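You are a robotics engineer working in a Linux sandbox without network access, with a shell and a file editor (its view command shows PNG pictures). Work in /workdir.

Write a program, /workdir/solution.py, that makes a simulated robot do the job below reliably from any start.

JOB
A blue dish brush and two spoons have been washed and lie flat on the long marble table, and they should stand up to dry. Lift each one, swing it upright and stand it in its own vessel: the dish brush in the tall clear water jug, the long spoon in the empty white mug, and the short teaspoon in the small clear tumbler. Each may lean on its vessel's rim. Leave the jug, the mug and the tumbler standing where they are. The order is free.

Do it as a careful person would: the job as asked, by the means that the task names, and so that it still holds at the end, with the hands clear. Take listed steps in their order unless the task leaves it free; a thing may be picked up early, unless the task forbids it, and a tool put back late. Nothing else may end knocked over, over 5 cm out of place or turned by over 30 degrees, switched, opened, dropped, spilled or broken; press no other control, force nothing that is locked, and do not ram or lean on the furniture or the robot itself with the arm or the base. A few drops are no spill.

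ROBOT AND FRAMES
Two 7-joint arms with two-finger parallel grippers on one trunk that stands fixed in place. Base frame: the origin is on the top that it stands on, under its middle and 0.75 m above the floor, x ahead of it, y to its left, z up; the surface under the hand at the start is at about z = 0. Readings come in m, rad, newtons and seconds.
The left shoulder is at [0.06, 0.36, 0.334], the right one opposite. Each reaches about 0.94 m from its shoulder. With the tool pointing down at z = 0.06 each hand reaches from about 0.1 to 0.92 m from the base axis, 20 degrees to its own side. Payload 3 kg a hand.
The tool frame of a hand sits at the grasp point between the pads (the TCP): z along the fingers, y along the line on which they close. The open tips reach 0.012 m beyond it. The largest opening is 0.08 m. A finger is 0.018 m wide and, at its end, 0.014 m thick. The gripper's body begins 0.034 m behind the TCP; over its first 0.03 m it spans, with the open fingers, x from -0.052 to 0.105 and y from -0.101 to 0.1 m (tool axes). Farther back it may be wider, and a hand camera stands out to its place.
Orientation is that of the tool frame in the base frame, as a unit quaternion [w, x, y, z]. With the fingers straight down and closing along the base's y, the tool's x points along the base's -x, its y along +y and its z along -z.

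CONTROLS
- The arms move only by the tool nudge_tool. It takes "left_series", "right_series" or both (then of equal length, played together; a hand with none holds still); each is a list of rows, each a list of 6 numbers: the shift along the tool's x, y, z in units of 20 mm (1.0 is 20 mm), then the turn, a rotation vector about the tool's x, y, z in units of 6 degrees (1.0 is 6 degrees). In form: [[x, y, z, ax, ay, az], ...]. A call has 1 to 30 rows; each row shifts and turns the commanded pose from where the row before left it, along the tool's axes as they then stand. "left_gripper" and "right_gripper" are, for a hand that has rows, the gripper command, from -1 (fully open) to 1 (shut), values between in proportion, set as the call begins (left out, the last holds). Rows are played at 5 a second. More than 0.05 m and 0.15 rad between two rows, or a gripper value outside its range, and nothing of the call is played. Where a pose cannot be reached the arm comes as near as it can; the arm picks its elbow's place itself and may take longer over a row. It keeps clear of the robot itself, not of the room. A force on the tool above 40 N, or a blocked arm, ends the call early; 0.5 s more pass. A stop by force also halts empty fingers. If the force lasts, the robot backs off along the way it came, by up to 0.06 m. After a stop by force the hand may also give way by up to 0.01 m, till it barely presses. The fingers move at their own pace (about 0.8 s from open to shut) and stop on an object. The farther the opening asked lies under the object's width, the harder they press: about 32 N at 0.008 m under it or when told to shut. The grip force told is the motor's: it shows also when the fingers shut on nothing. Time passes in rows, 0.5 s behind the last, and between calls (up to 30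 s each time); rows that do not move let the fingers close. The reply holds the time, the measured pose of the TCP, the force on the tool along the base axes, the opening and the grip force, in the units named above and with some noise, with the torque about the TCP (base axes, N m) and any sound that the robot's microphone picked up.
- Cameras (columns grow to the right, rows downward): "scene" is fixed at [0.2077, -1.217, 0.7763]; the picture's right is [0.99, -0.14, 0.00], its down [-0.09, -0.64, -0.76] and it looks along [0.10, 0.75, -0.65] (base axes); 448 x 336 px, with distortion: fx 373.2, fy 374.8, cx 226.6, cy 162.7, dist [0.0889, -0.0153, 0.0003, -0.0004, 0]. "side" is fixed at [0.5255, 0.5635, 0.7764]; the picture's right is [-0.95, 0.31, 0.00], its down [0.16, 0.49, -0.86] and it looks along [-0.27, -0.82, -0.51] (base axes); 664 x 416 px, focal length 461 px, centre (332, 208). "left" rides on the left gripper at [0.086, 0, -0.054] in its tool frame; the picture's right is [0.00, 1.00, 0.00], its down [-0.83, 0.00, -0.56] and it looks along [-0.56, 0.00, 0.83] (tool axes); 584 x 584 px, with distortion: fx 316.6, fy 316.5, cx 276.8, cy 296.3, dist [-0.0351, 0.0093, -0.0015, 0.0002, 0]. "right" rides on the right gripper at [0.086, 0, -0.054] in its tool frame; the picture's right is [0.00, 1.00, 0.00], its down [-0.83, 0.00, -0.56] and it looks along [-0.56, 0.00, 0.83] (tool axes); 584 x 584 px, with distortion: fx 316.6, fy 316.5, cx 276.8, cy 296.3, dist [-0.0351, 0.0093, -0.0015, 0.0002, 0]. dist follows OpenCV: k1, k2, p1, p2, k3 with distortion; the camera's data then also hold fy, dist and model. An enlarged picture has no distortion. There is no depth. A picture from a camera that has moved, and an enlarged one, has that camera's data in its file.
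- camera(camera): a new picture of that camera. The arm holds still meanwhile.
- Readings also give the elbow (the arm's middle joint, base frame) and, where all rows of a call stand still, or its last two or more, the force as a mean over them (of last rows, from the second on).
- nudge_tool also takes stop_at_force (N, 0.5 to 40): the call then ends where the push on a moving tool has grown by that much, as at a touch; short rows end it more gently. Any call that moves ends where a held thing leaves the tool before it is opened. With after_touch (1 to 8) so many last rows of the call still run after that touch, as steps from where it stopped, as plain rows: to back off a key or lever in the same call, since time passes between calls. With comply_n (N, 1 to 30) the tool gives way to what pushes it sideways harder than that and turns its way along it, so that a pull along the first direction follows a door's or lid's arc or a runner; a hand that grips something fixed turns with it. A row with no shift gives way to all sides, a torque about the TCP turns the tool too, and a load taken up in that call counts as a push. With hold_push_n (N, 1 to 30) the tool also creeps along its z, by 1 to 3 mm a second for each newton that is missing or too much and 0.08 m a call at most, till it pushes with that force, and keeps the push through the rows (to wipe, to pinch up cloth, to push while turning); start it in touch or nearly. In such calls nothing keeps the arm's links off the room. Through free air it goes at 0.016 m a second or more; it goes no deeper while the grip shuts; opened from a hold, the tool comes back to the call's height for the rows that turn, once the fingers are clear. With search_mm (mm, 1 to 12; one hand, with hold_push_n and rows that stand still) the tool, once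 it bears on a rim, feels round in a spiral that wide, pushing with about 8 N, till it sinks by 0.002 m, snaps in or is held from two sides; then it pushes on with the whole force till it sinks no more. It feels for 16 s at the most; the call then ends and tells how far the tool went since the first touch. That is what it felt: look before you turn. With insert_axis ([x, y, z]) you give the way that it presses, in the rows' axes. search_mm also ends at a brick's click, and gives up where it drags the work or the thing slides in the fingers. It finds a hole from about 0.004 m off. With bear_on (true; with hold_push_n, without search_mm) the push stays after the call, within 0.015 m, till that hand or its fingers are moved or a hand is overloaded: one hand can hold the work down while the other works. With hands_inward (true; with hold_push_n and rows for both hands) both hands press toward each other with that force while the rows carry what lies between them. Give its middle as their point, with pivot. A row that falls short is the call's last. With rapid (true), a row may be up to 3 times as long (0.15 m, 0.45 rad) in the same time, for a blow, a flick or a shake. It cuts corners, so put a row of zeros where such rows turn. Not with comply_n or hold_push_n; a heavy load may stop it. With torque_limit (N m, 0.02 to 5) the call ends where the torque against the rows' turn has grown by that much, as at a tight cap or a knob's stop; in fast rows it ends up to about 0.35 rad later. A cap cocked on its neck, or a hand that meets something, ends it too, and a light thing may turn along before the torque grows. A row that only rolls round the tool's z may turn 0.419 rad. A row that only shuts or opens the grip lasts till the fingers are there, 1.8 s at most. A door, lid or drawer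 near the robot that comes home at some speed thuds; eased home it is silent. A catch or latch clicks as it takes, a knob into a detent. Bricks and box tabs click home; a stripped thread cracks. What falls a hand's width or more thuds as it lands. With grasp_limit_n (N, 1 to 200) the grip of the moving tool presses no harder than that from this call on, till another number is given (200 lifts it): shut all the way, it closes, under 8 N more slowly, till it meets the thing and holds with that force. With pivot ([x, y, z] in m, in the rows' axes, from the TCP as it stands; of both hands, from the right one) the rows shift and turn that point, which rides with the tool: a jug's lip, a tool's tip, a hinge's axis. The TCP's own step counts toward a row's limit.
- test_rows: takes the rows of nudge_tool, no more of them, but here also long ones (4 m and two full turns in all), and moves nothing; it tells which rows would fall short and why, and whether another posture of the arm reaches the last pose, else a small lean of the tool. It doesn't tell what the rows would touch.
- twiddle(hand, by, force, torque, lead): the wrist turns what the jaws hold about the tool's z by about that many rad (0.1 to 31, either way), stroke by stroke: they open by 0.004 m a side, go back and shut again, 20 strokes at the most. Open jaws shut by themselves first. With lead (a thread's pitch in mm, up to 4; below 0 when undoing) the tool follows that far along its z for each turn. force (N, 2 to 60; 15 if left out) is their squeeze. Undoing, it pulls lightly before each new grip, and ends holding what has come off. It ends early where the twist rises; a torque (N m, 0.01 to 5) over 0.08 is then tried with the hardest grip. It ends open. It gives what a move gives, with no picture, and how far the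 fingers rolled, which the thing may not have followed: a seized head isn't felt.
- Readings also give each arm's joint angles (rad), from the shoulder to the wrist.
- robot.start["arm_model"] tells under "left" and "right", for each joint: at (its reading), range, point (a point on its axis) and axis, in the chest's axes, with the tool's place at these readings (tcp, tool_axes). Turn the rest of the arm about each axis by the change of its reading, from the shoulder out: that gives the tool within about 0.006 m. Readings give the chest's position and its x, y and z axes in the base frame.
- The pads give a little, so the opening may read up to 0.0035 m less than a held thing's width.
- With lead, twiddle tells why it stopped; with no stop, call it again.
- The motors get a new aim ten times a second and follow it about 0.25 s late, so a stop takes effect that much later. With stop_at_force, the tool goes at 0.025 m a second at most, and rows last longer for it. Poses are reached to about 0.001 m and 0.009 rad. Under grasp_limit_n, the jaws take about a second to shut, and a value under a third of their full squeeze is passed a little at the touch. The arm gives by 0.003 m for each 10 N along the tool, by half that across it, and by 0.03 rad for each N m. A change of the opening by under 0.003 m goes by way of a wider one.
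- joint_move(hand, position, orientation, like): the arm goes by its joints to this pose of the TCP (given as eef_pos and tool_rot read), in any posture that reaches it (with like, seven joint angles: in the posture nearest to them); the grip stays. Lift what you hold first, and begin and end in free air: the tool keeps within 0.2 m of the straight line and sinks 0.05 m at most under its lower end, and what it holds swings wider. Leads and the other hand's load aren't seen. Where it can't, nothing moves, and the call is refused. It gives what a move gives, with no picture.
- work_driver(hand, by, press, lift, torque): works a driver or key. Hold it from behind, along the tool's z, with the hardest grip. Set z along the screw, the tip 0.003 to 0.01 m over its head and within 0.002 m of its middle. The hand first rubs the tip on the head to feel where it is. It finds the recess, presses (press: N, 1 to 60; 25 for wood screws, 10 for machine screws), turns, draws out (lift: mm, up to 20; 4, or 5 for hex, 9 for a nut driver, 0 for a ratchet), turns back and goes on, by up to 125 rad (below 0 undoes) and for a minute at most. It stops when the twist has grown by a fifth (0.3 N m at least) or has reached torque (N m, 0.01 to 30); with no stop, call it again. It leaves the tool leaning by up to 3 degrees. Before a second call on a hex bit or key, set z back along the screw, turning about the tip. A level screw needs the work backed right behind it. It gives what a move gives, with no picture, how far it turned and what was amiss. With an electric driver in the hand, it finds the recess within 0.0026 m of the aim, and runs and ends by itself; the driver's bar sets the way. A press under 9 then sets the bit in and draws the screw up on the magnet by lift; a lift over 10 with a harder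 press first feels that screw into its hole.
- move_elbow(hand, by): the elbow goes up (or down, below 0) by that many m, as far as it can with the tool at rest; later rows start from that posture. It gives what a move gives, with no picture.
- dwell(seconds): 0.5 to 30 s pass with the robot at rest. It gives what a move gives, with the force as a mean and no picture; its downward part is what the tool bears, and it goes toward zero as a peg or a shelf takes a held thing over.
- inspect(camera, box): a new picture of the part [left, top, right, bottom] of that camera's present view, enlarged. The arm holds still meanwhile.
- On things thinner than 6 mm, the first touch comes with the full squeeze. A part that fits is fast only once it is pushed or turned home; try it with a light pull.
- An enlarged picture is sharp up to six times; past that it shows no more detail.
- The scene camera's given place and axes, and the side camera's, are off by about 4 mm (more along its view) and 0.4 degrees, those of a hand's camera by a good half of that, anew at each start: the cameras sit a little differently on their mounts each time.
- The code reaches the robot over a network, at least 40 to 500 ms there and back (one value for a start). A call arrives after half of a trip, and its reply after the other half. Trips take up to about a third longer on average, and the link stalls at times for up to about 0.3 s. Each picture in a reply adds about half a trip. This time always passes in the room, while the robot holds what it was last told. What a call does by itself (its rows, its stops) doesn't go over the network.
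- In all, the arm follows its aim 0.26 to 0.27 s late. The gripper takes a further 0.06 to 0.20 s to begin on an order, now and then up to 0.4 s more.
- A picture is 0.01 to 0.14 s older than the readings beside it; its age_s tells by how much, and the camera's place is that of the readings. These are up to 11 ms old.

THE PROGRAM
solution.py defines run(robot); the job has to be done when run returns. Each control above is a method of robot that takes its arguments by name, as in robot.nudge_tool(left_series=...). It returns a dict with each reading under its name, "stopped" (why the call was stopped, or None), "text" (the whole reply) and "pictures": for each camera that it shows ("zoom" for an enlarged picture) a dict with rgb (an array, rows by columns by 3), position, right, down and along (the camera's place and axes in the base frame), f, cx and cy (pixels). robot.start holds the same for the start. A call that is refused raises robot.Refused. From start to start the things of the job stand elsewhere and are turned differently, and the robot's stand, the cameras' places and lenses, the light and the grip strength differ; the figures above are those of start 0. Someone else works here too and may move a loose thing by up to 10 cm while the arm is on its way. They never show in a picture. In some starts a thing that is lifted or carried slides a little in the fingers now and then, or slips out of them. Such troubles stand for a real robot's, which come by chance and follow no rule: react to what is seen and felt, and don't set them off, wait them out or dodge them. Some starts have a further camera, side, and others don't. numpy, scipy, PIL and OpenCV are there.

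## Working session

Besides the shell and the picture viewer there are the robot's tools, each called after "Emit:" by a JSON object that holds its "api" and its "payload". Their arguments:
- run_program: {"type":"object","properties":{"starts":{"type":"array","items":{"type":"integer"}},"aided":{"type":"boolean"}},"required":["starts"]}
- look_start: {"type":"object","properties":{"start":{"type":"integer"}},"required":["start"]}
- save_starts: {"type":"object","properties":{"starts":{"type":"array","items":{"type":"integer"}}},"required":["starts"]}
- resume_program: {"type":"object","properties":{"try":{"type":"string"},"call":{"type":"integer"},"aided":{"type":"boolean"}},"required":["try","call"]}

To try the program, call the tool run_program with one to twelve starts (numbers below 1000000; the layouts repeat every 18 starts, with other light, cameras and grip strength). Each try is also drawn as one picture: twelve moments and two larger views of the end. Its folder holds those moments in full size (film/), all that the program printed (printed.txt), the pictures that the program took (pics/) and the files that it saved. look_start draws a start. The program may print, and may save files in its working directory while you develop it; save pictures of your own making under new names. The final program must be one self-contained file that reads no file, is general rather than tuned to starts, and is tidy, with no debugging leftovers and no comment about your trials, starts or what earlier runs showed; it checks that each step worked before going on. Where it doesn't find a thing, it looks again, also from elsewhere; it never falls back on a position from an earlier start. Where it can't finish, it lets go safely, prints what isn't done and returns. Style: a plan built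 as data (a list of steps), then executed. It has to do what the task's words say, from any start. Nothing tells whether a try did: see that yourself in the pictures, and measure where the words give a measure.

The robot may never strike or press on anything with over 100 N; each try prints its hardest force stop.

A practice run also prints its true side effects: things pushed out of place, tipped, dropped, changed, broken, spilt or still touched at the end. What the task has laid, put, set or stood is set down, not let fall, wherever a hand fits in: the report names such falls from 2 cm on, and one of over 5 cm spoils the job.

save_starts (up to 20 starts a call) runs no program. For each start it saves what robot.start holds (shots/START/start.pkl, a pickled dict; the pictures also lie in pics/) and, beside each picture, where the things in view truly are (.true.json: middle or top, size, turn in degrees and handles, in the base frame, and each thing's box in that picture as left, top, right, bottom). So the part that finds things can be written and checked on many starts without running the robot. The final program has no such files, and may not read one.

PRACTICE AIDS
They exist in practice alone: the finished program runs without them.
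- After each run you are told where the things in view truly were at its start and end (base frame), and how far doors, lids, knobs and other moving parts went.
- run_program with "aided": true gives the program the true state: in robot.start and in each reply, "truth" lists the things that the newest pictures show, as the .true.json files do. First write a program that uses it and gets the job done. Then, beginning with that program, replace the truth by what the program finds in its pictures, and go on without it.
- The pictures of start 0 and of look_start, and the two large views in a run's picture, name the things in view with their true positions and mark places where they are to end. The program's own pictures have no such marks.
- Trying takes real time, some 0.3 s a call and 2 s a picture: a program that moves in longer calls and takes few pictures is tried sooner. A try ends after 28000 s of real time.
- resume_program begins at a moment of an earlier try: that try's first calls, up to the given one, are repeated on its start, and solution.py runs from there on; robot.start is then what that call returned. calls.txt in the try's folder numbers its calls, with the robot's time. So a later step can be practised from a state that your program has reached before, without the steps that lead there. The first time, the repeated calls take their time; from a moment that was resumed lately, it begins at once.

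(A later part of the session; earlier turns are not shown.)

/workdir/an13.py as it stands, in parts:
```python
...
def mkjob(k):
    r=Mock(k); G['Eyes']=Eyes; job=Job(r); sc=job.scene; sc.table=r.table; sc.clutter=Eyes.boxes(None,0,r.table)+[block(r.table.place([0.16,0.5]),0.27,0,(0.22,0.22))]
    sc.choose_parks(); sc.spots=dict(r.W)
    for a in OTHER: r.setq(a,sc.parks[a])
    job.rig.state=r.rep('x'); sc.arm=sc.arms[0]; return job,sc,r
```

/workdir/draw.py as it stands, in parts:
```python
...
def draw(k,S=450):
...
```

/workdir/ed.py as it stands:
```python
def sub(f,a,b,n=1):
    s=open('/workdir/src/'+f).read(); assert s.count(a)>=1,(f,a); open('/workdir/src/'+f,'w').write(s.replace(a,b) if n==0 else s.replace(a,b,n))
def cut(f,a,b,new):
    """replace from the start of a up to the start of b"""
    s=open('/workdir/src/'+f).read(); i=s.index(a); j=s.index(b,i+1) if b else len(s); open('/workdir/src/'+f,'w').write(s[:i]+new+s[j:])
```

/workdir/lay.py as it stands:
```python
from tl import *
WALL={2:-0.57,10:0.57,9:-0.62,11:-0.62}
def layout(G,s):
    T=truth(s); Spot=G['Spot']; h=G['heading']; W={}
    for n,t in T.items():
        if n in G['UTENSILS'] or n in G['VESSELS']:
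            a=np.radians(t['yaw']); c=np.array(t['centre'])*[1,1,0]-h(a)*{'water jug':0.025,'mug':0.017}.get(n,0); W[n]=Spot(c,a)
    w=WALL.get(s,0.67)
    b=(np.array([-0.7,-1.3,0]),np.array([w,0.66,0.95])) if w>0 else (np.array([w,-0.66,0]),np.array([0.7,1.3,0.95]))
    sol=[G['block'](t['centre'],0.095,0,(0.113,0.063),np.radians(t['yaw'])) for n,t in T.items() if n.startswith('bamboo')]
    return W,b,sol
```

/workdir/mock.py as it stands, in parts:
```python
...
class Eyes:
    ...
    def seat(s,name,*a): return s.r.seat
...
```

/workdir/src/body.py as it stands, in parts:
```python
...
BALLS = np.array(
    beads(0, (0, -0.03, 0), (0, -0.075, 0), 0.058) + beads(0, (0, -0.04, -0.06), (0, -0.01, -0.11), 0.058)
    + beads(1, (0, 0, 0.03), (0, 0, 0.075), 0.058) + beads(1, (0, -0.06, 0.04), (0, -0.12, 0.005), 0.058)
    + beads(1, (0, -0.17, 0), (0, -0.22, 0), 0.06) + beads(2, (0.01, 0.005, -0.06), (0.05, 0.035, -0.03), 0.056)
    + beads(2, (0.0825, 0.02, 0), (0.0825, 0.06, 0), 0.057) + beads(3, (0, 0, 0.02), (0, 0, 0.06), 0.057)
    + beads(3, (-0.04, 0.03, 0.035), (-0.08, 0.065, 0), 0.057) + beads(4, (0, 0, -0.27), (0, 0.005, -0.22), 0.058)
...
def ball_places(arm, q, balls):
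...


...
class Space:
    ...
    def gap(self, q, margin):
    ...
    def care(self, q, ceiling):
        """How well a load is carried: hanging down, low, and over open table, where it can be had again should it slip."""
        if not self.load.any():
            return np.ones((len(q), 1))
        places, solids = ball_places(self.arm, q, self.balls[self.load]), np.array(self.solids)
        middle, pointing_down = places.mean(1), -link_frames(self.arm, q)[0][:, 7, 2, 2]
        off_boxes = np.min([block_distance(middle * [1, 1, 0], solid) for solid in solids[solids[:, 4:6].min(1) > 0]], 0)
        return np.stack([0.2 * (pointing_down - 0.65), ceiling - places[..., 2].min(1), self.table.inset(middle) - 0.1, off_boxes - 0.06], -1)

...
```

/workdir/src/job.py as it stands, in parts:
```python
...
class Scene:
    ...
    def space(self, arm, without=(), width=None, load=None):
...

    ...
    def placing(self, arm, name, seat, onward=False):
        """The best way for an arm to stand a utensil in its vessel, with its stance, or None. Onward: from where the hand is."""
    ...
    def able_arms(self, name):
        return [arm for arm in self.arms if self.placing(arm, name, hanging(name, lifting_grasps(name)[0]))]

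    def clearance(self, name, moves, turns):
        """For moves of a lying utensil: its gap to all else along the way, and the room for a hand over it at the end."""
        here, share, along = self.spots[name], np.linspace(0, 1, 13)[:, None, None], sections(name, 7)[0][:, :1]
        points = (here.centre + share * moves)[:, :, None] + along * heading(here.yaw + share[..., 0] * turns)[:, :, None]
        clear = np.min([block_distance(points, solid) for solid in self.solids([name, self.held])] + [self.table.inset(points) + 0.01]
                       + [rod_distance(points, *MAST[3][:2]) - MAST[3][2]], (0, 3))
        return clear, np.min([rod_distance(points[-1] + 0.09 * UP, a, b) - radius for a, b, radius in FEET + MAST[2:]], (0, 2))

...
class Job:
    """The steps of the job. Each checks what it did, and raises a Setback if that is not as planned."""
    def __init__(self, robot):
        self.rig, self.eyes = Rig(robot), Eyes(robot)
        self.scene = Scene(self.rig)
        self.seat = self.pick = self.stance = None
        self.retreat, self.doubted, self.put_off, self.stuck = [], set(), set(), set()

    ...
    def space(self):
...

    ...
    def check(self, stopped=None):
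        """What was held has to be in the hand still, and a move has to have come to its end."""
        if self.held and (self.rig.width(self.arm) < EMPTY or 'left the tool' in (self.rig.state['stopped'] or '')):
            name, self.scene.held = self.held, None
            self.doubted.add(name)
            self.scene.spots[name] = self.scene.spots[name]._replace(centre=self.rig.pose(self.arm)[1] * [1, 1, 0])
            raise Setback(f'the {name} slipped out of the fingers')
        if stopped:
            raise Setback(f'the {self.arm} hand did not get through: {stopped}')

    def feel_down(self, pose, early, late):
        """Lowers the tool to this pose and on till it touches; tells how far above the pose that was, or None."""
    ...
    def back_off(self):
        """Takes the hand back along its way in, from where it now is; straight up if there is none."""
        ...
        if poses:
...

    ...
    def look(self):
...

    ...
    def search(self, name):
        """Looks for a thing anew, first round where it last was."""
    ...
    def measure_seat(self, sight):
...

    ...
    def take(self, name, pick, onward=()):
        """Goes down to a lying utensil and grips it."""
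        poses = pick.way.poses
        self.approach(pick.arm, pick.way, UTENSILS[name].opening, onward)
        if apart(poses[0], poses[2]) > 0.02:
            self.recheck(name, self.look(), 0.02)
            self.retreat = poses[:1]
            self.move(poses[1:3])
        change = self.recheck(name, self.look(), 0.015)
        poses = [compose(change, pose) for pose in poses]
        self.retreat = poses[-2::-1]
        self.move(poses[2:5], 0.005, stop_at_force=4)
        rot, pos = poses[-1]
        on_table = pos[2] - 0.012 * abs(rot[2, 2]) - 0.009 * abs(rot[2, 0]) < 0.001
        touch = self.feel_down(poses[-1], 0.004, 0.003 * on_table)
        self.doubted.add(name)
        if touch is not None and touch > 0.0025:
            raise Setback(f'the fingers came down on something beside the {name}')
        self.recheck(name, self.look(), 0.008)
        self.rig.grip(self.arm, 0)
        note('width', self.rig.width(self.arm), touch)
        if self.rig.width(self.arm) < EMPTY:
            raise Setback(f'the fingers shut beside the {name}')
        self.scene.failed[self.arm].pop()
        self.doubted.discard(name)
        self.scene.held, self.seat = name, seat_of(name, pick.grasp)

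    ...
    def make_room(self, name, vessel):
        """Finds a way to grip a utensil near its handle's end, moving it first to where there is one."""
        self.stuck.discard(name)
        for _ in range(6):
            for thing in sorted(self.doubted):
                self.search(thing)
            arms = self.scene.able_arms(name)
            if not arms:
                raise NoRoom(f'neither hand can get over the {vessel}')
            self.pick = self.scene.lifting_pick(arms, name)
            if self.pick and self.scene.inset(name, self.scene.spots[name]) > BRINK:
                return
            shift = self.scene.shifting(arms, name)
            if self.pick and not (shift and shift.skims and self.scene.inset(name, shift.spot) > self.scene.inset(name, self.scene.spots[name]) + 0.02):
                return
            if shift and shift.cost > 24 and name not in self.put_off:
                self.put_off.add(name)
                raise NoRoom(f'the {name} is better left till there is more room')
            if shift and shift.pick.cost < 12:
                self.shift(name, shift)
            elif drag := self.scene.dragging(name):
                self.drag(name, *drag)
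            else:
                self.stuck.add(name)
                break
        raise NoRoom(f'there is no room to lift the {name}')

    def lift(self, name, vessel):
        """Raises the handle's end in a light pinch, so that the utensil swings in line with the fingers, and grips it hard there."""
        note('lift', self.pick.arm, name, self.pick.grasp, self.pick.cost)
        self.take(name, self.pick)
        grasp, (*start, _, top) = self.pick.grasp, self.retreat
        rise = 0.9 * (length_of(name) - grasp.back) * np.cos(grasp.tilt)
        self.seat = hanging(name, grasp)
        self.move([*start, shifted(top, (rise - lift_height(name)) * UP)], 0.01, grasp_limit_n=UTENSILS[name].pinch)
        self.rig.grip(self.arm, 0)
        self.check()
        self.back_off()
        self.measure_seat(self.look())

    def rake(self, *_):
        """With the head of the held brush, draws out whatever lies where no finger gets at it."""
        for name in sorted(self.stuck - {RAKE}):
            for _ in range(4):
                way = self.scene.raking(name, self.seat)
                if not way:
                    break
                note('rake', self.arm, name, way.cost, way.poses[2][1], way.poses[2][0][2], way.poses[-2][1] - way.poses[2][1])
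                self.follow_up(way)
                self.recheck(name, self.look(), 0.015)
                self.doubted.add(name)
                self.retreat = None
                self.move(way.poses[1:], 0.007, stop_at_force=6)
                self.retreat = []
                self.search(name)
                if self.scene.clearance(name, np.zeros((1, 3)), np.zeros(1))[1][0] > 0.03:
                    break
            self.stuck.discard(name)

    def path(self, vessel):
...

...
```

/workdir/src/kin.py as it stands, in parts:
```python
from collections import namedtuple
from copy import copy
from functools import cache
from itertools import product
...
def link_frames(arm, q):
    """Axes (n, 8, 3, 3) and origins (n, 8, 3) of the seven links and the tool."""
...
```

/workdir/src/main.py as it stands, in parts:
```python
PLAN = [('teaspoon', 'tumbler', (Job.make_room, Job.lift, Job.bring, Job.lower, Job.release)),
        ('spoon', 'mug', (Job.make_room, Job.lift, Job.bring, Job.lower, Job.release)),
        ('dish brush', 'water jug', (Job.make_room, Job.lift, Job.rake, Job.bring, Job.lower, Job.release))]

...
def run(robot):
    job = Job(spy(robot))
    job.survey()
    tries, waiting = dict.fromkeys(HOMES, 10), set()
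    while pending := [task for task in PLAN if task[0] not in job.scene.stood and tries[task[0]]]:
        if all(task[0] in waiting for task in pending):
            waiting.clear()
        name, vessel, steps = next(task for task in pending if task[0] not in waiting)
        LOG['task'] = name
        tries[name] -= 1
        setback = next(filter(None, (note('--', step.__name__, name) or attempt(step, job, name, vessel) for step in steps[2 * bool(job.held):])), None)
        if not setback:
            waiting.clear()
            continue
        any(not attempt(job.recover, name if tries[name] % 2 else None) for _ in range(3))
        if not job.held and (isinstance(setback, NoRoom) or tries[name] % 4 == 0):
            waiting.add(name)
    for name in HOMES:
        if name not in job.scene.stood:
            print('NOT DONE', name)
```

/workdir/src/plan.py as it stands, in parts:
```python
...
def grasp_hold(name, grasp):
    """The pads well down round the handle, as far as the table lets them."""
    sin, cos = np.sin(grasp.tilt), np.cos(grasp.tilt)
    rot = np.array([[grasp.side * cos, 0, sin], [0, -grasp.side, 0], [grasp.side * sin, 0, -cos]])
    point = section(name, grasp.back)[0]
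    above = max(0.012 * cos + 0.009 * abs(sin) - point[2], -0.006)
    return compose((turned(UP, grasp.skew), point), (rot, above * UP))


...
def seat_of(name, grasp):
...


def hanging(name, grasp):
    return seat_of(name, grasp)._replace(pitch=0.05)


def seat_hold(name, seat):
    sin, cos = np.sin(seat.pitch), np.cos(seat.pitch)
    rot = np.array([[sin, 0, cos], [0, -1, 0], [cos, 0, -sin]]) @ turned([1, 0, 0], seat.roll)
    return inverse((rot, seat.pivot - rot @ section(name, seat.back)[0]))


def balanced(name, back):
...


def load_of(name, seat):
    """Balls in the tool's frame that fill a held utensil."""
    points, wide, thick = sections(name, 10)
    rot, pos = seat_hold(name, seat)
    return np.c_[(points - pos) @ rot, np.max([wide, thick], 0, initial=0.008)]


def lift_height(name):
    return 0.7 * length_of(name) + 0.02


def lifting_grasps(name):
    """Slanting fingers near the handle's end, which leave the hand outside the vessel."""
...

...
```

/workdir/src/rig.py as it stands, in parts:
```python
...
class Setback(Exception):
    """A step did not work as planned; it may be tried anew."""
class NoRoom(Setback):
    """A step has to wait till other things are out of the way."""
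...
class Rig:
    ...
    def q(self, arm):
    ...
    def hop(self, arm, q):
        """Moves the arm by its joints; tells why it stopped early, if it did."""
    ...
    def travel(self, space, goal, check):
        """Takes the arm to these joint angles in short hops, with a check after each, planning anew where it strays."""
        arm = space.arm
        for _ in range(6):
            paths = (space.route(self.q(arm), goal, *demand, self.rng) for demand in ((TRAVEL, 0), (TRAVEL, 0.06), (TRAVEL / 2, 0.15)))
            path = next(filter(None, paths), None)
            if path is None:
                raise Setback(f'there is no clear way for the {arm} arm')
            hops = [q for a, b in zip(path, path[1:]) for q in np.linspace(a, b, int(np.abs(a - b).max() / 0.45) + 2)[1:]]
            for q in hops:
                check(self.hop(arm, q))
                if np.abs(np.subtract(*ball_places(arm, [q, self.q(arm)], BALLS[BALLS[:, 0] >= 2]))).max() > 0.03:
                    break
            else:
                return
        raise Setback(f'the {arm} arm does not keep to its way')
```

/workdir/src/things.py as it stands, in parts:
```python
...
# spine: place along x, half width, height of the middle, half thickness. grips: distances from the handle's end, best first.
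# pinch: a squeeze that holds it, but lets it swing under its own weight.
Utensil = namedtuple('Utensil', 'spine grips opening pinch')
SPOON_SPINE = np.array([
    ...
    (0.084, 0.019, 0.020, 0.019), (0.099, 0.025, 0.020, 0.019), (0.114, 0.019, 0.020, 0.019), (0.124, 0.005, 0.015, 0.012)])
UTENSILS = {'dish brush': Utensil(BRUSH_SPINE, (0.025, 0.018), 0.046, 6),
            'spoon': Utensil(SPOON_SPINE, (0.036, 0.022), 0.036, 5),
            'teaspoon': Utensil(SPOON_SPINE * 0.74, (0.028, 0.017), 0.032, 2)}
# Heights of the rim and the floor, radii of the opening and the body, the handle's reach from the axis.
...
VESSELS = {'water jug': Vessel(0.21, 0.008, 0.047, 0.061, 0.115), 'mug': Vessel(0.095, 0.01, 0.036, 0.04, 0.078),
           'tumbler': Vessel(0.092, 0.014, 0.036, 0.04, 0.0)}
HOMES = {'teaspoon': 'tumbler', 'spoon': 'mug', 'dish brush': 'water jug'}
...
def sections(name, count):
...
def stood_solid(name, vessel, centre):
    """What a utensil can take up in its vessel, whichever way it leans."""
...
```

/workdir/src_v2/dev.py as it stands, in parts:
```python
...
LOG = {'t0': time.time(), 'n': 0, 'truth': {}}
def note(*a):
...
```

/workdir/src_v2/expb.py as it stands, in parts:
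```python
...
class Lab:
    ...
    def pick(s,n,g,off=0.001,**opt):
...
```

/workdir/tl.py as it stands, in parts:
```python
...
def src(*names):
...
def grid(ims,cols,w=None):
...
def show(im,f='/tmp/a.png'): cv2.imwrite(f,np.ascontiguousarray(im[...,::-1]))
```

```bash
cd /workdir; cat > an31.py <<'EOF'
from tl import *
globals().update(src('kin','cam','body','rig'))
n=0; bad=[]
for d in sorted(glob.glob('runs/02[3-7]_start*')):
    try: L=[json.loads(l) for l in open(d+'/log.jsonl')]
    except: continue
    prev=None
    for e in L:
        r=e.get('reply')
        if e['call']=='joint_move' and r and prev:
            n+=1; arm=e['kw']['hand']; q0=np.array(prev[arm+'_joint angles']); q1=np.array(r[arm+'_joint angles']); like=np.array(e['kw']['like'])
            dt=r['time']-prev['time']
            if np.abs(q1-like).max()>0.25: print(d[5:],e['n'],'dt %.1f'%dt,'\n   q0',np.round(q0,2),'like',np.round(like,2),'\n   q1',np.round(q1,2),np.round(prev[arm+'_eef_pos'],2),np.round(e['kw']['position'],2),(r['stopped'] or '')[:50])
        if r and 'time' in r and 'left_joint angles' in r: prev=r
print(n)
EOF
python3 an31.py | head -60
```

```text
024_start19 214 dt 1.7 
   q0 [-0.7  -1.3  -0.48  2.09 -2.33 -0.43  1.82] like [-0.85 -1.12 -0.7   1.71 -2.57 -0.41  1.92] 
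   q1 [-0.92 -1.07 -0.76  1.74 -2.31 -0.45  1.69] [0.06 0.54 0.85] [-0.15  0.62  0.89] 
024_start19 215 dt 1.7 
   q0 [-0.92 -1.07 -0.76  1.74 -2.31 -0.45  1.69] like [-1.04 -0.92 -0.95  1.34 -2.7  -0.41  1.92] 
   q1 [-1.08 -0.88 -1.02  1.37 -2.42 -0.44  1.7 ] [-0.15  0.62  0.88] [-0.36  0.56  0.89] 
024_start19 232 dt 3.7 
   q0 [-1.88 -0.9  -0.65  2.4  -1.27  0.51  0.3 ] like [-1.73 -1.31 -0.38  2.53 -1.23  0.4   0.29] 
   q1 [-2.23 -1.2  -0.08  2.64  0.05  0.1  -0.62] [-0.37  0.57  0.62] [-0.17  0.58  0.75] 
024_start19 282 dt 2.2 
   q0 [-1.47 -1.09  0.42  2.36  1.1   1.68  0.56] like [-1.66 -1.36  0.07  2.31  1.07  2.12  0.37] 
   q1 [-0.8  -1.33  0.03  2.4   0.68  1.54  0.77] [0.41 0.46 0.57] [0.28 0.38 0.65] 
024_start19 284 dt 2.0 
   q0 [-1.15 -1.19 -0.33  2.22  0.63  1.5   0.77] like [-1.29 -1.12 -0.7   2.05  0.43  1.36  0.9 ] 
   q1 [-1.67 -0.85 -0.65  2.01  0.77  1.57  0.64] [0.12 0.55 0.73] [-0.14  0.61  0.72] 
024_start19 289 dt 4.1 
   q0 [-2.14  0.66 -1.86  1.99 -0.24  0.02  1.44] like [-2.21  1.1  -2.13  1.91 -0.61 -0.41  1.73] 
   q1 [-2.03 -0.55 -1.06  1.88 -2.42  0.96  1.89] [-0.5   0.    0.62] [-0.54  0.14  0.73] 
024_start19 294 dt 2.8 
   q0 [-1.65 -0.78 -0.88  1.97 -1.98  1.25  1.45] like [-1.29 -1.03 -0.7   2.06 -1.55  1.58  1.03] 
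   q1 [-1.57 -0.84 -0.66  2.06 -1.35  1.32  1.  ] [-0.53  0.34  0.71] [-0.42  0.5   0.66] 
024_start24 298 dt 1.3 
   q0 [-2.59  1.02 -2.75  2.54  2.17  1.88  1.7 ] like [-2.7   1.23 -2.7   2.71  2.29  2.35  1.83] 
   q1 [-2.37  1.1  -2.86  2.68  2.02  2.09  1.66] [-0.03  0.    0.71] [-0.1   0.08  0.66] 
024_start24 309 dt 1.5 
   q0 [-1.18 -0.85 -1.46  1.58 -0.52  1.   -0.51] like [-1.04 -1.21 -1.31  1.46 -0.96  0.85 -0.8 ] 
   q1 [-1.08 -1.02 -1.46  1.48 -0.67  0.73 -0.92] [-0.62  0.42  0.53] [-0.69  0.39  0.56] 
024_start24 310 dt 2.4 
   q0 [-1.08 -1.02 -1.46  1.48 -0.67  0.73 -0.92] like [-1.01 -1.13 -1.11  1.61 -0.4   0.89 -0.74] 
   q1 [-1.11 -0.93 -1.2   1.62 -0.06  0.85 -0.92] [-0.69  0.39  0.56] [-0.53  0.57  0.69] 
024_start24 311 dt 3.2 
   q0 [-1.11 -0.93 -1.2   1.62 -0.06  0.85 -0.92] like [-1.34 -0.95 -0.92  1.81  0.04  0.97 -1.06] 
   q1 [-1.7  -0.62 -0.88  1.78  0.57  1.09 -1.39] [-0.53  0.57  0.69] [-0.4   0.58  0.73] 
024_start24 314 dt 1.5 
   q0 [-1.75 -0.76 -0.75  1.91  0.65  1.13 -1.02] like [-1.86 -0.87 -0.61  2.03  0.8   1.2  -0.7 ] 
   q1 [-2.12 -0.74 -0.52  2.01  0.99  1.35 -0.8 ] [-0.32  0.58  0.75] [-0.24  0.59  0.76] 
024_start24 401 dt 1.6 
   q0 [-1.78 -0.03  1.88  2.62 -2.28  0.08 -0.6 ] like [-1.98  0.03  2.18  2.7  -2.48 -0.16 -1.06] 
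   q1 [-1.68  0.03  1.93  2.67 -2.66 -0.16 -0.84] [ 0.46 -0.27  0.15] [ 0.36 -0.22  0.13] 
024_start27 107 dt 2.5 
   q0 [-0.58 -1.12 -1.23  1.93 -0.98  1.39  0.66] like [-0.24 -1.11 -0.86  1.99 -0.7   1.47  0.59] 
   q1 [-0.6  -0.79 -0.82  2.03 -0.32  1.28  0.31] [-0.33  0.79  0.42] [0.   0.83 0.57] 
026_start19 521 dt 2.5 
   q0 [-1.95  0.91 -1.56  2.19  0.03  1.48 -0.34] like [-1.93  1.36 -1.97  2.17  0.06  1.46 -0.46] 
   q1 [-1.78  0.99 -1.93  2.16 -0.24  1.5  -0.16] [-0.31 -0.16  0.29] [-0.28 -0.14  0.47] 
026_start20 5 dt 2.2 
   q0 [ 0.5  -0.98  0.38  2.13  0.49  2.   -0.82] like [ 0.83 -1.29  0.6   2.09  0.76  2.35 -1.12] 
   q1 [ 1.28 -1.02  0.56  2.15  0.61  2.07 -0.79] [0.08 0.1  0.58] [-0.19  0.2   0.53] 
026_start20 40 dt 1.5 
   q0 [ 0.92 -0.11 -0.72  2.67 -1.52  0.51  1.  ] like [ 1.38 -0.   -0.84  2.7  -1.74  0.27  1.16] 
   q1 [ 1.06 -0.   -0.51  2.7  -1.74  0.27  1.17] [0.5  0.28 0.18] [0.4  0.12 0.14] 
026_start26 386 dt 1.3 
   q0 [ 0.94 -0.06  0.33  2.42 -0.72  0.43 -1.85] like [ 1.28 -0.   -0.01  2.41 -1.05  0.4  -1.51] 
   q1 [ 0.92 -0.    0.35  2.41 -1.05  0.4  -1.51] [0.22 0.16 0.28] [0.22 0.16 0.25] 
026_start26 428 dt 8.4 
   q0 [ 1.57  0.16 -0.16  2.4  -1.52  0.38 -1.06] like [ 1.85 -0.02 -0.44  2.46 -1.25  0.71 -0.77] 
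   q1 [ 1.55 -0.02 -0.14  2.46 -1.24  0.7  -0.77] [0.14 0.17 0.17] [0.2  0.13 0.23] 
026_start28 18 dt 2.0 
   q0 [ 0.6  -1.2   0.56  2.46  0.26  1.74 -0.75] like [ 0.86 -1.22  0.55  2.35  0.27  1.69 -0.76] 
   q1 [ 1.13 -1.08  0.47  2.36  0.11  1.64 -0.55] [ 0.09 -0.11  0.47] [ 0.01 -0.1   0.52] Exception ignored on flushing sys.stdout:
BrokenPipeError: [Errno 32] Broken pipe
```

```bash
cd /workdir; python3 - <<'EOF'
from tl import *
globals().update(src('kin','cam','body','rig'))
for l in open('runs/027_start31/log.jsonl'):
    e=json.loads(l)
    if 203<=e['n']<=204 and 'reply' in e: print(e['n'],e['call'],{k:np.round(v,2) for k,v in e['kw'].items() if k in('like','position')},np.round(e['reply']['right_joint angles'],2),e['reply']['time'])
EOF
python3 - <<'EOF'
import sys; sys.path.insert(0,'/workdir')
from tl import *
globals().update(src('kin','cam','body','rig'))
rows=[]
for d in sorted(glob.glob('/workdir/runs/02[3-7]_start*')):
    try: L=[json.loads(l) for l in open(d+'/log.jsonl')]
    except: continue
    prev=None
    for e in L:
        r=e.get('reply')
        if e['call']=='joint_move' and r and prev and not r['stopped']:
            arm=e['kw']['hand']; q0=np.array(prev[arm+'_joint angles']); q1=np.array(r[arm+'_joint angles']); like=np.array(e['kw']['like'])
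            rows.append((np.abs(q1-like).max(),np.abs(np.subtract(*ball_places(arm,[like,q1],BALLS))).max(),np.abs(q0-like).max(),np.abs(q1-q0).max()))
        if r and 'time' in r and 'left_joint angles' in r: prev=r
R=np.array(rows); print(len(R),[(t,(R[:,1]>t).sum()) for t in (0.02,0.03,0.05,0.1,0.2)],'hop>0.9:',(R[:,3]>0.9).sum())
EOF
```

```text
203 nudge_tool {} [-1.9   1.03 -1.45  2.84  0.56  0.96 -1.36] 432.7
204 joint_move {'position': array([-0.16, -0.45,  0.05]), 'like': array([-1.48,  0.58, -1.09,  2.69,  0.64,  1.05, -1.02])} [-1.49  0.58 -1.09  2.69  0.61  1.05 -1.01] 442.7
2878 [(0.02, np.int64(180)), (0.03, np.int64(87)), (0.05, np.int64(40)), (0.1, np.int64(18)), (0.2, np.int64(2))] hop>0.9: 6
```

```bash
cd /workdir; rm -rf src_v3; cp -r src src_v3; cat ed.py
cat mock.py | head -90
```

```text
def sub(f,a,b,n=1):
    s=open('/workdir/src/'+f).read(); assert s.count(a)>=1,(f,a); open('/workdir/src/'+f,'w').write(s.replace(a,b) if n==0 else s.replace(a,b,n))
def cut(f,a,b,new):
    """replace from the start of a up to the start of b"""
    s=open('/workdir/src/'+f).read(); i=s.index(a); j=s.index(b,i+1) if b else len(s); open('/workdir/src/'+f,'w').write(s[:i]+new+s[j:])
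import os; os.environ['OMP_NUM_THREADS']=os.environ['OPENBLAS_NUM_THREADS']='1'
from lay import *
import sys,time,io,contextlib,traceback
G=src('kin','cam','body','rig','things','plan','room','sight','dev','job','main'); globals().update(G)
TY={0:-.08,1:-.18,2:.03,3:.22,4:.27,5:.12,6:-.18,7:.02,8:.12,9:.13,10:.22,11:.23,12:-.08,13:.02,14:.12,15:-.08,16:-.18,17:-.08}
class Mock:
    class Refused(Exception): pass
    def __init__(s,k,seed=None):
        s.start=start(k); s.st={a:b for a,b in s.start.items() if a not in('pictures','text')}; s.W=layout(G,k)[0]; s.held=None; s.n=0; s.calls={}; s.done={}
        w=WALL.get(k,0.67); s.table=Table([w-0.38*np.sign(w),TY[k]])
        if seed is not None:
            rng=np.random.default_rng(seed*100+k)
            for n in rng.choice(list(s.W),2,replace=False):
                for _ in range(200):
                    sp=Spot(s.W[n].centre+heading(rng.uniform(0,7))*rng.uniform(0.04,0.1),s.W[n].yaw+rng.uniform(-.3,.3))
                    pts=np.array([sp.centre+heading(sp.yaw)*p[0] for p in sections(n,9)[0]]) if n in UTENSILS else sp.centre[None]; r=0.02 if n in UTENSILS else VESSELS[n].outer+0.005
                    sol=[x for m in s.W if m!=n for x in solids_of(m,s.W[m])]+Eyes.boxes(None,0,s.table)+[block((0,0),1,0.045),block((.06,.36),1,0.06),block((.06,-.36),1,0.06)]
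                    if min(block_distance(pts,x).min() for x in sol)>r and s.table.inset(pts).min()>r: s.W[n]=sp;break
    def setq(s,arm,q):
        R,p=tool_pose(arm,q); s.st[arm+'_joint angles']=list(q); s.st[arm+'_eef_pos']=list(p); s.st[arm+'_tool_rot']=list(np.roll(Rotation.from_matrix(R).as_quat(),1))
    def rep(s,k,stopped=None): s.calls[k]=s.calls.get(k,0)+1; return dict(s.st,stopped=stopped,text='')
    def joint_move(s,hand,position,orientation,like): s.setq(hand,np.array(like)); return s.rep('j')
    def play(s,arm,rows,guard=False):
        q=np.array(s.st[arm+'_joint angles']); R,p=tool_pose(arm,q)
        for r in rows:
            p=p+R@np.array(r[:3])*0.02; R=R@Rotation.from_rotvec(np.array(r[3:])*np.radians(6)).as_matrix()
            q2=follow(arm,q[None],R[None],p[None])[0]
            if not slack(q2)>0: return q,'short'
            q0,q=q,q2
            if guard==3 and s.held and s.held[2]:
                n,H,_=s.held; T=compose((R,p),inverse(H)); v=dict(zip(UTENSILS,VESSELS))[n]
                if (T[1]+T[0]@section(n,length_of(n))[0])[2]<VESSELS[v].floor-0.0005 and r[2]!=0 and (R@r[:3])[2]<-0.9*np.linalg.norm(r[:3]): return q0,'as much as was asked'
        return q,None
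    def test_rows(s,**kw):
        (k,rows),=kw.items(); return {'text':'fall short' if s.play(k[:-7],rows)[1] else ''}
    def nudge_tool(s,**kw):
        arm='left' if 'left_series' in kw else 'right'; g=kw.get(arm+'_gripper'); pose=tool_pose(arm,np.array(s.st[arm+'_joint angles']))
        if g is not None and not (g==1 and s.held):
            s.st[arm+'_grip_width']=0.04*(1-g)
            if g==1:
                for n in UTENSILS:
                    if n not in s.W: continue
                    H=compose(inverse(lying(s.W[n])),pose); pts=sections(n,100)[0]; d=np.linalg.norm(pts-H[1],axis=1)
                    if d.min()<0.034:
                        back=d.argmin()/99*length_of(n); hang=0.015<back<0.04 and 0.6<H[0][0,2]<0.8
                        a=np.arctan2(H[0][0,1],-H[0][1,1]) if H[0][1,1]<0 else np.arctan2(-H[0][0,1],H[0][1,1]); c=pts[d.argmin()]; T=turned(UP,-a); H=compose((T,c-T@c),H); H=(H[0],H[1]*[1,0,1])
                        s.held=[n,H,None]; s.back=back; s.canhang=hang; s.st[arm+'_grip_width']=0.01
            elif s.held:
                n,H,hung=s.held; T=compose(pose,inverse(H)); s.held=None
                if hung: s.done[n]=T; del s.W[n]
                else: s.W[n]=Spot(T[1]*[1,1,0],np.arctan2(T[0][1,0],T[0][0,0]))
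        q,why=s.play(arm,kw[arm+'_series'],kw.get('stop_at_force'))
        if s.st[arm+'_grip_width']>.07 and kw.get('stop_at_force')==3 and len(kw[arm+'_series'])>5: why='as much as was asked'; q=np.array(s.st[arm+'_joint angles'])
        if kw.get('stop_at_force')==15:
            n=min(UTENSILS,key=lambda n:np.linalg.norm(s.W[n].centre-pose[1]) if n in s.W else 9); s.W[n]=s.W[n]._replace(centre=s.W[n].centre+(tool_pose(arm,q)[1]-pose[1])*[1,1,0])
        if kw.get('stop_at_force')==6:
            n=min(['spoon','teaspoon'],key=lambda n:np.linalg.norm(s.W[n].centre-pose[1]) if n in s.W else 9); s.raked=getattr(s,'raked',None) or (n,s.W[n].centre.copy(),pose[1].copy()); d=(tool_pose(arm,q)[1]-s.raked[2])*[1,1,0]
            s.W[n]=s.W[n]._replace(centre=s.raked[1]+2.1*d)
        else: s.raked=None
        s.setq(arm,q)
        if s.held and not s.held[2] and s.canhang and s.st[arm+'_eef_pos'][2]>0.09:
            s.seat=seat_of(s.held[0],Grasp(0,s.back,np.arcsin(s.held[1][0][0,2]),1,0))
            if 1: s.seat=s.seat._replace(pitch=0.07)
            s.held[1:]=seat_hold(s.held[0],s.seat),True
        return s.rep('n',why if why!='short' else None)
    def camera(s,camera): s.rep('c'); return {'pictures':{camera:None}}
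class Eyes:
    def __init__(s,robot): s.r=robot
    def sight(s,*a): return None
    def boxes(s,sights,table): return [block(table.place([0.12,-0.02]),0.095,0,(0.116,0.066),np.radians(-93)),block(table.place([0.295,0.05]),0.095,0,(0.116,0.066),np.radians(-88))]
    def find(s,name,*a): return s.r.W[name]
    refind=find
    def seat(s,name,*a): return s.r.seat
if __name__=='__main__':
    verbose='-v' in sys.argv
    for a in sys.argv[1:]:
        if a=='-v': continue
        k,*seed=map(int,a.split(':')); r=Mock(k,*seed); G['Eyes']=Eyes; G['spy']=lambda r:r; G['find_table']=lambda s:r.table; LOG['t0']=t0=time.time(); LOG['loud']=1
        out=io.StringIO()
        with contextlib.redirect_stdout(sys.stdout if verbose else out):
            try: G['run'](r)
            except Exception: print('CRASH',traceback.format_exc()[-150:].replace(chr(10),' '))
        L=out.getvalue().split('\n'); o=out.getvalue()
        print(a,'done',len(r.done),r.calls,'%ds'%(time.time()-t0),' | '.join(' '.join(l.split()[3:]).replace('dish brush','brush').split('Spot')[0][:52] for l in L if '] shift' in l or '] drag' in l or '] rake' in l),sorted(set(l.split('] ')[-1] for l in L if 'SETBACK' in l or 'NOT' in l)),o[o.index('CRASH'):] if 'CRASH' in o else '',flush=True)
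```

```bash
cd /workdir; cat > /tmp/e.py <<'EOF'
from ed import *
sub('things.py',"# pinch: a squeeze that holds it, but lets it swing under its own weight.\n","")
sub('things.py',"'spine grips opening pinch'","'spine grips opening'")
sub('things.py',"(0.025, 0.018), 0.046, 6)","(0.027, 0.019), 0.046)")
sub('things.py',"(0.036, 0.022), 0.036, 5)","(0.06, 0.046, 0.032), 0.036)")
sub('things.py',"(0.028, 0.017), 0.032, 2)","(0.037, 0.028, 0.018), 0.032)")
sub('plan.py',"above = max(0.012 * cos + 0.009 * abs(sin) - point[2], -0.006)","above = max(0.0006 + 0.012 * cos + 0.009 * abs(sin) - point[2], -0.006)")
cut('plan.py',"def hanging(","def seat_hold(","")
cut('plan.py',"def load_of(","def lift_height(",'''def load_of(name, seat):
    """Balls in the tool's frame that fill a held utensil, also if it should sag."""
    points, wide, thick = sections(name, 10)
    holds = [seat_hold(name, seat._replace(pitch=share * seat.pitch)) for share in ([1] if balanced(name, seat.back) else [1, 0.5, 0])]
    return np.vstack([np.c_[(points - pos) @ rot, np.max([wide, thick], 0, initial=0.008)] for rot, pos in holds])


''')
sub('body.py','''How well a load is carried: hanging down, low,''','''How well a load is carried: not upside down, low,''')
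sub('body.py',"middle, pointing_down = places.mean(1), -link_frames(self.arm, q)[0][:, 7, 2, 2]","middle, hand = places.mean(1), link_frames(self.arm, q)[1][:, 7]")
sub('body.py',"0.2 * (pointing_down - 0.65)","hand[:, 2] - middle[:, 2] + 0.02")
cut('rig.py','''            for q in hops:''','''        raise Setback(f'the {arm} arm does not keep''','''            for q in hops:
                check(self.hop(arm, q))
                if np.abs(np.subtract(*ball_places(arm, [q, self.q(arm)], BALLS[BALLS[:, 0] >= 2]))).max() > 0.03:
                    break
            if q is hops[-1] and space.gap(self.q(arm)[None], 0)[0] > 0:
                return
''')
sub('job.py',"self.placing(arm, name, hanging(name, lifting_grasps(name)[0]))","self.placing(arm, name, seat_of(name, lifting_grasps(name)[0]))")
cut('job.py',"        rot, pos = poses[-1]\n        on_table","        self.doubted.add(name)\n        if touch is not None and touch > 0.0025","        touch = self.feel_down(poses[-1], 0.003, 0)\n")
cut('job.py','''        """Raises the handle's end in a light''','''    def rake(''','''        """Grips a utensil near its handle's end and raises it."""
        note('lift', self.pick.arm, name, self.pick.grasp, self.pick.cost)
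        self.take(name, self.pick)
        self.back_off()
        self.measure_seat(self.look())

''')
sub('main.py',"Job.lift, Job.rake, Job.bring","Job.lift, Job.bring")
sub('main.py',"        LOG['task'] = name\n","        LOG['task'] = name\n        if time.time() - LOG['t0'] > 1100: break\n")
sub('job.py',"            for thing in sorted(self.doubted):\n                self.search(thing)\n","            for thing in sorted(self.doubted):\n                self.search(thing)\n            if name in self.scene.stood:\n                return\n")
EOF
python3 /tmp/e.py; python3 - <<'EOF'
s=open('/workdir/mock.py').read()
s=s.replace("hang=0.015<back<0.04 and 0.6<H[0][0,2]<0.8","hang=0.012<back<{'spoon':0.066,'teaspoon':0.041,'dish brush':0.033}[n] and 0.6<H[0][0,2]<0.8").replace("            if 1: s.seat=s.seat._replace(pitch=0.07)\n","")
open('/workdir/mock.py','w').write(s)
EOF
sed -i 's/            if name in self.scene.stood:\n                return\n//' src/job.py
(timeout 550 python3 mock.py 0 3 4 5 6 7 8 9 > /tmp/m1.txt & timeout 550 python3 mock.py 10 11 12 13 14 15 16 17 > /tmp/m2.txt; wait); cat /tmp/m1.txt /tmp/m2.txt | cut -c1-330
```

```text
0 done 3 {'j': 95, 'c': 36, 'n': 75} 79s left teaspoon (0.62, 0.056, 0.349, 1.0, 0.0) skim  | left spoon (0.12, 0.076, -0.0, -1.0, 0.0) skim  | right brush (0.52, 0.139, -0.0, -1.0, 0.0) skim  [] 
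3 done 3 {'j': 97, 'c': 33, 'n': 67} 80s right teaspoon (0.45, 0.067, 0.175, 1.0, 0.0) HIGH  | left brush (0.2, 0.119, 0.0, 1.0, 0.0) HIGH  ['SETBACK the teaspoon is better left till there is more room'] 
4 done 3 {'j': 79, 'c': 33, 'n': 67} 52s right spoon (0.77, 0.106, -0.175, -1.0, 0.0) skim  | left brush (0.12, 0.099, 0.0, 1.0, 0.0) skim  [] 
5 done 3 {'j': 78, 'c': 36, 'n': 75} 59s right teaspoon (0.12, 0.056, 0.0, 1.0, 0.0) skim  | right spoon (0.12, 0.076, 0.0, 1.0, 0.0) skim  | left brush (0.37, 0.099, 0.175, -1.0, 0.0) skim  [] 
6 done 3 {'j': 77, 'c': 36, 'n': 75} 52s right teaspoon (1.77, 0.042, 0.873, 1.0, 0.0) skim  | left spoon (0.2, 0.091, -0.0, -1.0, 0.0) skim  | right brush (0.45, 0.119, 0.175, -1.0, 0.0) skim  [] 
7 done 3 {'j': 93, 'c': 32, 'n': 61} 48s left spoon 2.4078 [-0.013 -0.172 0.049] [-0.247 -0.5 | right brush (1.645, 0.074, 0.785, 1.0, 0.0) skim  ['SETBACK the right arm does not keep to its way'] CRASH e "/workdir/mock.py", line 70, in find     def find(s,name,*a): return s.r.W[name]                                 ~~~~~^^^^^^ 

8 done 2 {'j': 85, 'c': 22, 'n': 38} 38s left teaspoon (1.42, 0.028, 0.349, 1.0, 0.0) skim  ['SETBACK the right arm does not keep to its way'] CRASH   File "/workdir/mock.py", line 70, in find     def find(s,name,*a): return s.r.W[name]                                 ~~~~~^^^^^^ KeyError: 'spoon' 

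9 done 3 {'j': 103, 'c': 43, 'n': 93} 74s left teaspoon 4.6466 [0.006 0.497 0.036] [ 0.798 -0. | left spoon (0.945, 0.076, 0.576, 1.0, 0.0) skim  | left teaspoon (2.77, 0.078, 0.175, 1.0, 0.419) HIGH  | left brush (0.37, 0.099, 0.175, 1.0, 0.0) skim  | left teaspoon (0.45, 0.067, 0.175, -1.0, 0.0) skim  ['SETBACK the teaspoon is
10 done 2 {'j': 85, 'c': 29, 'n': 70} 103s right brush (2.605, 0.015, 0.785, 1.0, 0.0) skim  | left teaspoon (0.52, 0.078, 0.0, 1.0, 0.0) HIGH  | left teaspoon (0.945, 0.056, 0.576, 1.0, 0.0) skim  ['NOT DONE spoon', 'SETBACK neither hand can get over the mug', 'SETBACK the teaspoon is better left till there is more room'] 
11 done 3 {'j': 114, 'c': 33, 'n': 66} 56s right spoon (0.2, 0.091, 0.0, 1.0, 0.0) HIGH  | left brush (0.62, 0.099, 0.349, 1.0, 0.0) skim  [] 
12 done 3 {'j': 118, 'c': 39, 'n': 86} 95s right spoon (1.73, 0.011, 0.175, 1.0, 0.0) skim  | right teaspoon (3.77, 0.078, -0.873, -1.0, -0.419) H | left teaspoon (0.12, 0.056, 0.0, 1.0, 0.0) skim  | right brush (0.37, 0.099, 0.175, -1.0, 0.0) skim  ['SETBACK the teaspoon is better left till there is more room'] 
13 done 3 {'j': 77, 'c': 33, 'n': 67} 70s left spoon (0.52, 0.106, 0.0, 1.0, 0.0) skim  | right brush (2.045, 0.05, 0.785, 1.0, 0.0) skim  [] 
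14 done 3 {'j': 84, 'c': 33, 'n': 67} 58s right teaspoon (1.025, 0.067, -0.576, -1.0, 0.0) ski | left spoon (0.12, 0.076, 0.0, 1.0, 0.0) skim  [] 
15 done 3 {'j': 98, 'c': 36, 'n': 75} 37s left teaspoon (0.12, 0.056, 0.0, 1.0, 0.0) skim  | left spoon (0.12, 0.076, -0.0, -1.0, 0.0) skim  | right brush (2.77, 0.139, -0.175, 1.0, 0.419) HIGH  [] 
16 done 3 {'j': 80, 'c': 33, 'n': 66} 33s left spoon (1.98, 0.011, 0.349, 1.0, 0.0) skim  | right brush (0.2, 0.119, -0.0, -1.0, 0.0) skim  [] 
17 done 3 {'j': 73, 'c': 33, 'n': 67} 44s right spoon (0.12, 0.076, 0.0, 1.0, 0.0) skim  | right brush (0.12, 0.099, -0.0, -1.0, 0.0) skim  [] 
```

```bash
cd /workdir; cat > /tmp/e.py <<'EOF'
from ed import *
sub('rig.py',"if q is hops[-1] and space.gap(self.q(arm)[None], 0)[0] > 0:","if q is hops[-1] and space.gap(self.q(arm)[None], 0)[0] > min(space.gap(goal[None], 0)[0] - 0.005, 0):")
sub('job.py',"    def clearance(self",'''    def bars(self, name):
        """Whether this utensil, once it stands, would leave no way to the vessel of another."""
        others = [other for other in HOMES if other != name and other not in self.stood and self.able_arms(other)]
        self.stood[name] = stood_solid(name, VESSELS[HOMES[name]], self.spots[HOMES[name]].centre)
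        barred = any(not self.able_arms(other) for other in others)
        del self.stood[name]
        return barred

    def clearance(self''')
sub('job.py',"self.retreat, self.doubted, self.put_off, self.stuck = [], set(), set(), set()","self.retreat, self.doubted, self.put_off, self.stuck = [], set(), Counter(), set()")
sub('kin.py',"from collections import namedtuple\nfrom copy import copy\n","from collections import Counter, namedtuple\n")
sub('job.py',"        self.stuck.discard(name)\n        for _ in range(6):","""        self.stuck.discard(name)
        if self.put_off[name] < 4 and self.scene.bars(name):
            self.put_off[name] += 1
            raise NoRoom(f'the {name} would stand in the way of another')
        for _ in range(6):""")
sub('job.py',"name not in self.put_off:\n                self.put_off.add(name)","not self.put_off[name]:\n                self.put_off[name] += 1")
sub('job.py',"            if name in self.scene.stood:\n                return\n","")
EOF
python3 /tmp/e.py; (timeout 550 python3 mock.py 7 8 > /tmp/m1.txt & timeout 550 python3 mock.py 10 > /tmp/m2.txt; wait); cat /tmp/m1.txt /tmp/m2.txt | cut -c1-530; ./build.sh kin cam body rig things plan room sight dev eyes_truth job main
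```

```text
7 done 3 {'j': 72, 'c': 33, 'n': 64} 59s left spoon 2.4078 [-0.013 -0.172 0.049] [-0.247 -0.5 | right brush (1.645, 0.074, 0.785, 1.0, 0.0) skim  [] 
8 done 3 {'j': 68, 'c': 33, 'n': 66} 63s left teaspoon (1.42, 0.028, 0.349, 1.0, 0.0) skim  | right brush (0.37, 0.099, -0.175, -1.0, 0.0) skim  [] 
10 done 2 {'j': 85, 'c': 29, 'n': 70} 138s right brush (2.605, 0.015, 0.785, 1.0, 0.0) skim  | left teaspoon (0.52, 0.078, 0.0, 1.0, 0.0) HIGH  | left teaspoon (0.945, 0.056, 0.576, 1.0, 0.0) skim  ['NOT DONE spoon', 'SETBACK neither hand can get over the mug', 'SETBACK the teaspoon is better left till there is more room'] 
```

```bash
cd /workdir; timeout 550 python3 mock.py -v 10 | cut -c1-150 | uniq | head -40; sed -n 1,40p draw.py; cat an13.py | head -30
```

```text
[0 3s] -- make_room teaspoon
[0 17s] SETBACK the teaspoon is better left till there is more room
[0 17s] -- make_room spoon
[0 23s] SETBACK neither hand can get over the mug
[0 23s] -- make_room dish brush
[0 34s] shift right dish brush (2.605, 0.015, 0.785, 1.0, 0.0) skim Spot(centre=array([ 0.061, -0.167,  0.   ]), yaw=np.float64(-0.06981317007977318))
[0 37s] width 0.01 None
[0 39s] -- lift dish brush
[0 39s] lift right dish brush (0.0, 0.027, 0.785, 1.0, 0.0) 1.9344
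[0 39s] width 0.01 None
[0 39s] -- bring dish brush
[0 40s] place 2.9993
[0 41s] -- lower dish brush
[0 41s] floor -0.0003
[0 41s] -- release dish brush
[0 41s] -- make_room teaspoon
[0 50s] shift left teaspoon (0.52, 0.078, 0.0, 1.0, 0.0) HIGH Spot(centre=array([-0.112,  0.17 ,  0.   ]), yaw=np.float64(0.6283185307179588)) 34.2348
[0 53s] width 0.01 None
[0 67s] shift left teaspoon (0.945, 0.056, 0.576, 1.0, 0.0) skim Spot(centre=array([-0.092,  0.205,  0.   ]), yaw=np.float64(1.064650843716541)) 22.52
[0 67s] width 0.01 None
[0 78s] -- lift teaspoon
[0 78s] lift left teaspoon (0.0, 0.037, 0.785, 1.0, 0.0) 0.6011
[0 78s] width 0.01 None
[0 78s] -- bring teaspoon
[0 79s] place 2.4637
[0 88s] -- lower teaspoon
[0 88s] floor -0.0003
[0 88s] -- release teaspoon
[0 88s] -- make_room spoon
[0 88s] SETBACK neither hand can get over the mug
[0 88s] -- make_room spoon
[0 89s] SETBACK neither hand can get over the mug
[0 89s] -- make_room spoon
[0 90s] SETBACK neither hand can get over the mug
[0 90s] -- make_room spoon
[0 90s] SETBACK neither hand can get over the mug
[0 90s] -- make_room spoon
[0 91s] SETBACK neither hand can get over the mug
[0 91s] -- make_room spoon
[0 91s] SETBACK neither hand can get over the mug
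from lay import *
import sys
G=src('kin','cam','body','rig','things','plan','room'); globals().update(G)
TY={0:-.08,1:-.18,2:.03,3:.22,4:.27,5:.12,6:-.18,7:.02,8:.12,9:.13,10:.22,11:.23,12:-.08,13:.02,14:.12,15:-.08,16:-.18,17:-.08}
def draw(k,S=450):
    W,b,sol=layout(G,k); w=WALL.get(k,0.67); t=Table([w-0.38*np.sign(w),TY[k]])
    im=np.full((int(.86*S),int(1.1*S),3),255,np.uint8)
    P=lambda p:tuple(int(v) for v in ((0.35-t.local(np.r_[p[:2],0])[1])*S,(0.43-t.local(np.r_[p[:2],0])[0])*S))
    cv2.rectangle(im,P(t.place(-t.HALF)),P(t.place(t.HALF)),(0,0,0))
    for y in(-.36,.36):
        for x in np.linspace(-.01,.062,5): cv2.circle(im,P(np.array([x,y])),int(.104*S),(255,200,200),-1)
        cv2.circle(im,P(np.array([.06,y])),int(.06*S),(200,0,0))
    cv2.circle(im,P(np.zeros(2)),int(.045*S),(200,0,0)); cv2.line(im,P(np.array([-.1,0])),P(np.array([.06,0])),(200,100,0),int(.06*S))
    for s in [block(t.place([0.12,-0.02]),0.095,0,(0.116,0.066),np.radians(-93)),block(t.place([0.295,0.05]),0.095,0,(0.116,0.066),np.radians(-88))]:
        cv2.polylines(im,[np.array([P(np.r_[s[:2],0]+heading(s[6])*a*s[4]+heading(s[6]+np.pi/2)*b*s[5]) for a,b in((1,1),(1,-1),(-1,-1),(-1,1))])],True,(255,128,0))
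    for n,s in W.items():
        if n in VESSELS:
            v=VESSELS[n]; cv2.circle(im,P(s.centre),int(v.outer*S),(0,150,0),2); cv2.line(im,P(s.centre),P(s.centre+heading(s.yaw)*v.handle),(0,150,0),2); cv2.putText(im,n[0],P(s.centre),0,.5,(0,0,0))
        else:
            p,wd,_=sections(n,40)
            for a,r in zip(p,wd): cv2.circle(im,P(s.centre+heading(s.yaw)*a[0]),max(1,int(r*S)),(0,0,255) if 'brush' in n else (80,80,80),-1)
    cv2.putText(im,str(k),(5,20),0,.7,(0,0,0),2); return im
if __name__=='__main__':
    show(grid([draw(int(k)) for k in sys.argv[1:]],3))
from mock import *
def mkjob(k):
    r=Mock(k); G['Eyes']=Eyes; job=Job(r); sc=job.scene; sc.table=r.table; sc.clutter=Eyes.boxes(None,0,r.table)+[block(r.table.place([0.16,0.5]),0.27,0,(0.22,0.22))]
    sc.choose_parks(); sc.spots=dict(r.W)
    for a in OTHER: r.setq(a,sc.parks[a])
    job.rig.state=r.rep('x'); sc.arm=sc.arms[0]; return job,sc,r
```

```bash
cd /workdir; python3 - <<'EOF'
from draw import *
show(grid([draw(k,300) for k in range(18)],4))
EOF
cat > an32.py <<'EOF'
from an13 import *
for k in map(int,sys.argv[1:]):
    job,sc,r=mkjob(k); out=[]
    for n in HOMES:
        o=[]
        for g in (lifting_grasps(n)[0],lifting_grasps(n)[0]._replace(back=UTENSILS[n].grips[2 if n!='dish brush' else 1])):
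          for p in (45,):
            f=[sc.placing(a,n,seat_of(n,g)._replace(pitch=np.radians(p))) for a in sc.arms]
            o.append('/'.join('%.1f'%x[0].cost if x else '--' for x in f))
        out.append(n[:5]+' '+' '.join(o))
    print(k,' | '.join(out),flush=True)
EOF
(python3 an32.py 0 1 2 3 4 5 6 7 8 > /tmp/m1.txt & python3 an32.py 9 10 11 12 13 14 15 16 17 > /tmp/m2.txt; wait); cat /tmp/m1.txt /tmp/m2.txt
```

```text
0 teasp 2.7/3.1 2.1/2.4 | spoon 2.5/-- 2.6/-- | dish  2.6/-- 1.8/--
1 teasp 2.8/3.9 1.9/3.2 | spoon 1.6/-- 1.6/-- | dish  3.1/-- 2.3/--
2 teasp 2.5/3.9 2.0/3.1 | spoon 1.9/-- 1.7/-- | dish  2.8/-- 2.0/--
3 teasp 2.6/2.4 1.6/1.5 | spoon 2.7/3.2 2.6/3.6 | dish  2.9/-- 2.1/--
4 teasp 2.4/2.5 1.5/1.5 | spoon 2.4/2.4 2.6/2.5 | dish  --/3.0 --/2.3
5 teasp 2.3/2.3 1.6/1.5 | spoon 2.2/1.6 2.0/1.6 | dish  2.5/-- 1.7/--
6 teasp 2.6/-- 1.9/-- | spoon 2.6/-- 2.6/-- | dish  3.0/-- 2.2/--
7 teasp 2.4/2.5 2.0/1.7 | spoon 1.5/1.6 1.5/1.9 | dish  3.4/-- 2.7/--
8 teasp 3.6/2.3 2.6/1.5 | spoon 3.3/3.2 3.3/3.2 | dish  3.4/-- 2.4/--
9 teasp 2.7/-- 2.0/-- | spoon 3.2/-- 3.2/-- | dish  3.3/-- 2.5/--
10 teasp 3.0/2.3 2.2/1.5 | spoon --/-- --/5.7 | dish  3.1/-- 2.4/--
11 teasp 2.4/-- 1.7/-- | spoon 2.3/-- 1.8/-- | dish  2.8/-- 2.1/--
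12 teasp 3.1/2.6 2.4/2.0 | spoon 2.1/2.4 2.1/2.6 | dish  2.6/-- 2.0/--
13 teasp 3.2/2.3 2.7/1.6 | spoon 1.5/1.8 1.5/1.8 | dish  2.5/-- 1.9/--
14 teasp 3.0/2.3 2.2/1.5 | spoon 1.7/2.3 2.2/2.4 | dish  2.9/-- 2.1/--
15 teasp 3.3/-- 2.7/-- | spoon 1.4/-- 1.4/-- | dish  2.7/-- 1.9/--
16 teasp 3.0/-- 2.2/-- | spoon 2.1/-- 1.7/-- | dish  3.0/-- 2.2/--
17 teasp 3.1/-- 2.4/-- | spoon 1.6/-- 1.6/-- | dish  2.9/-- 2.1/--
```

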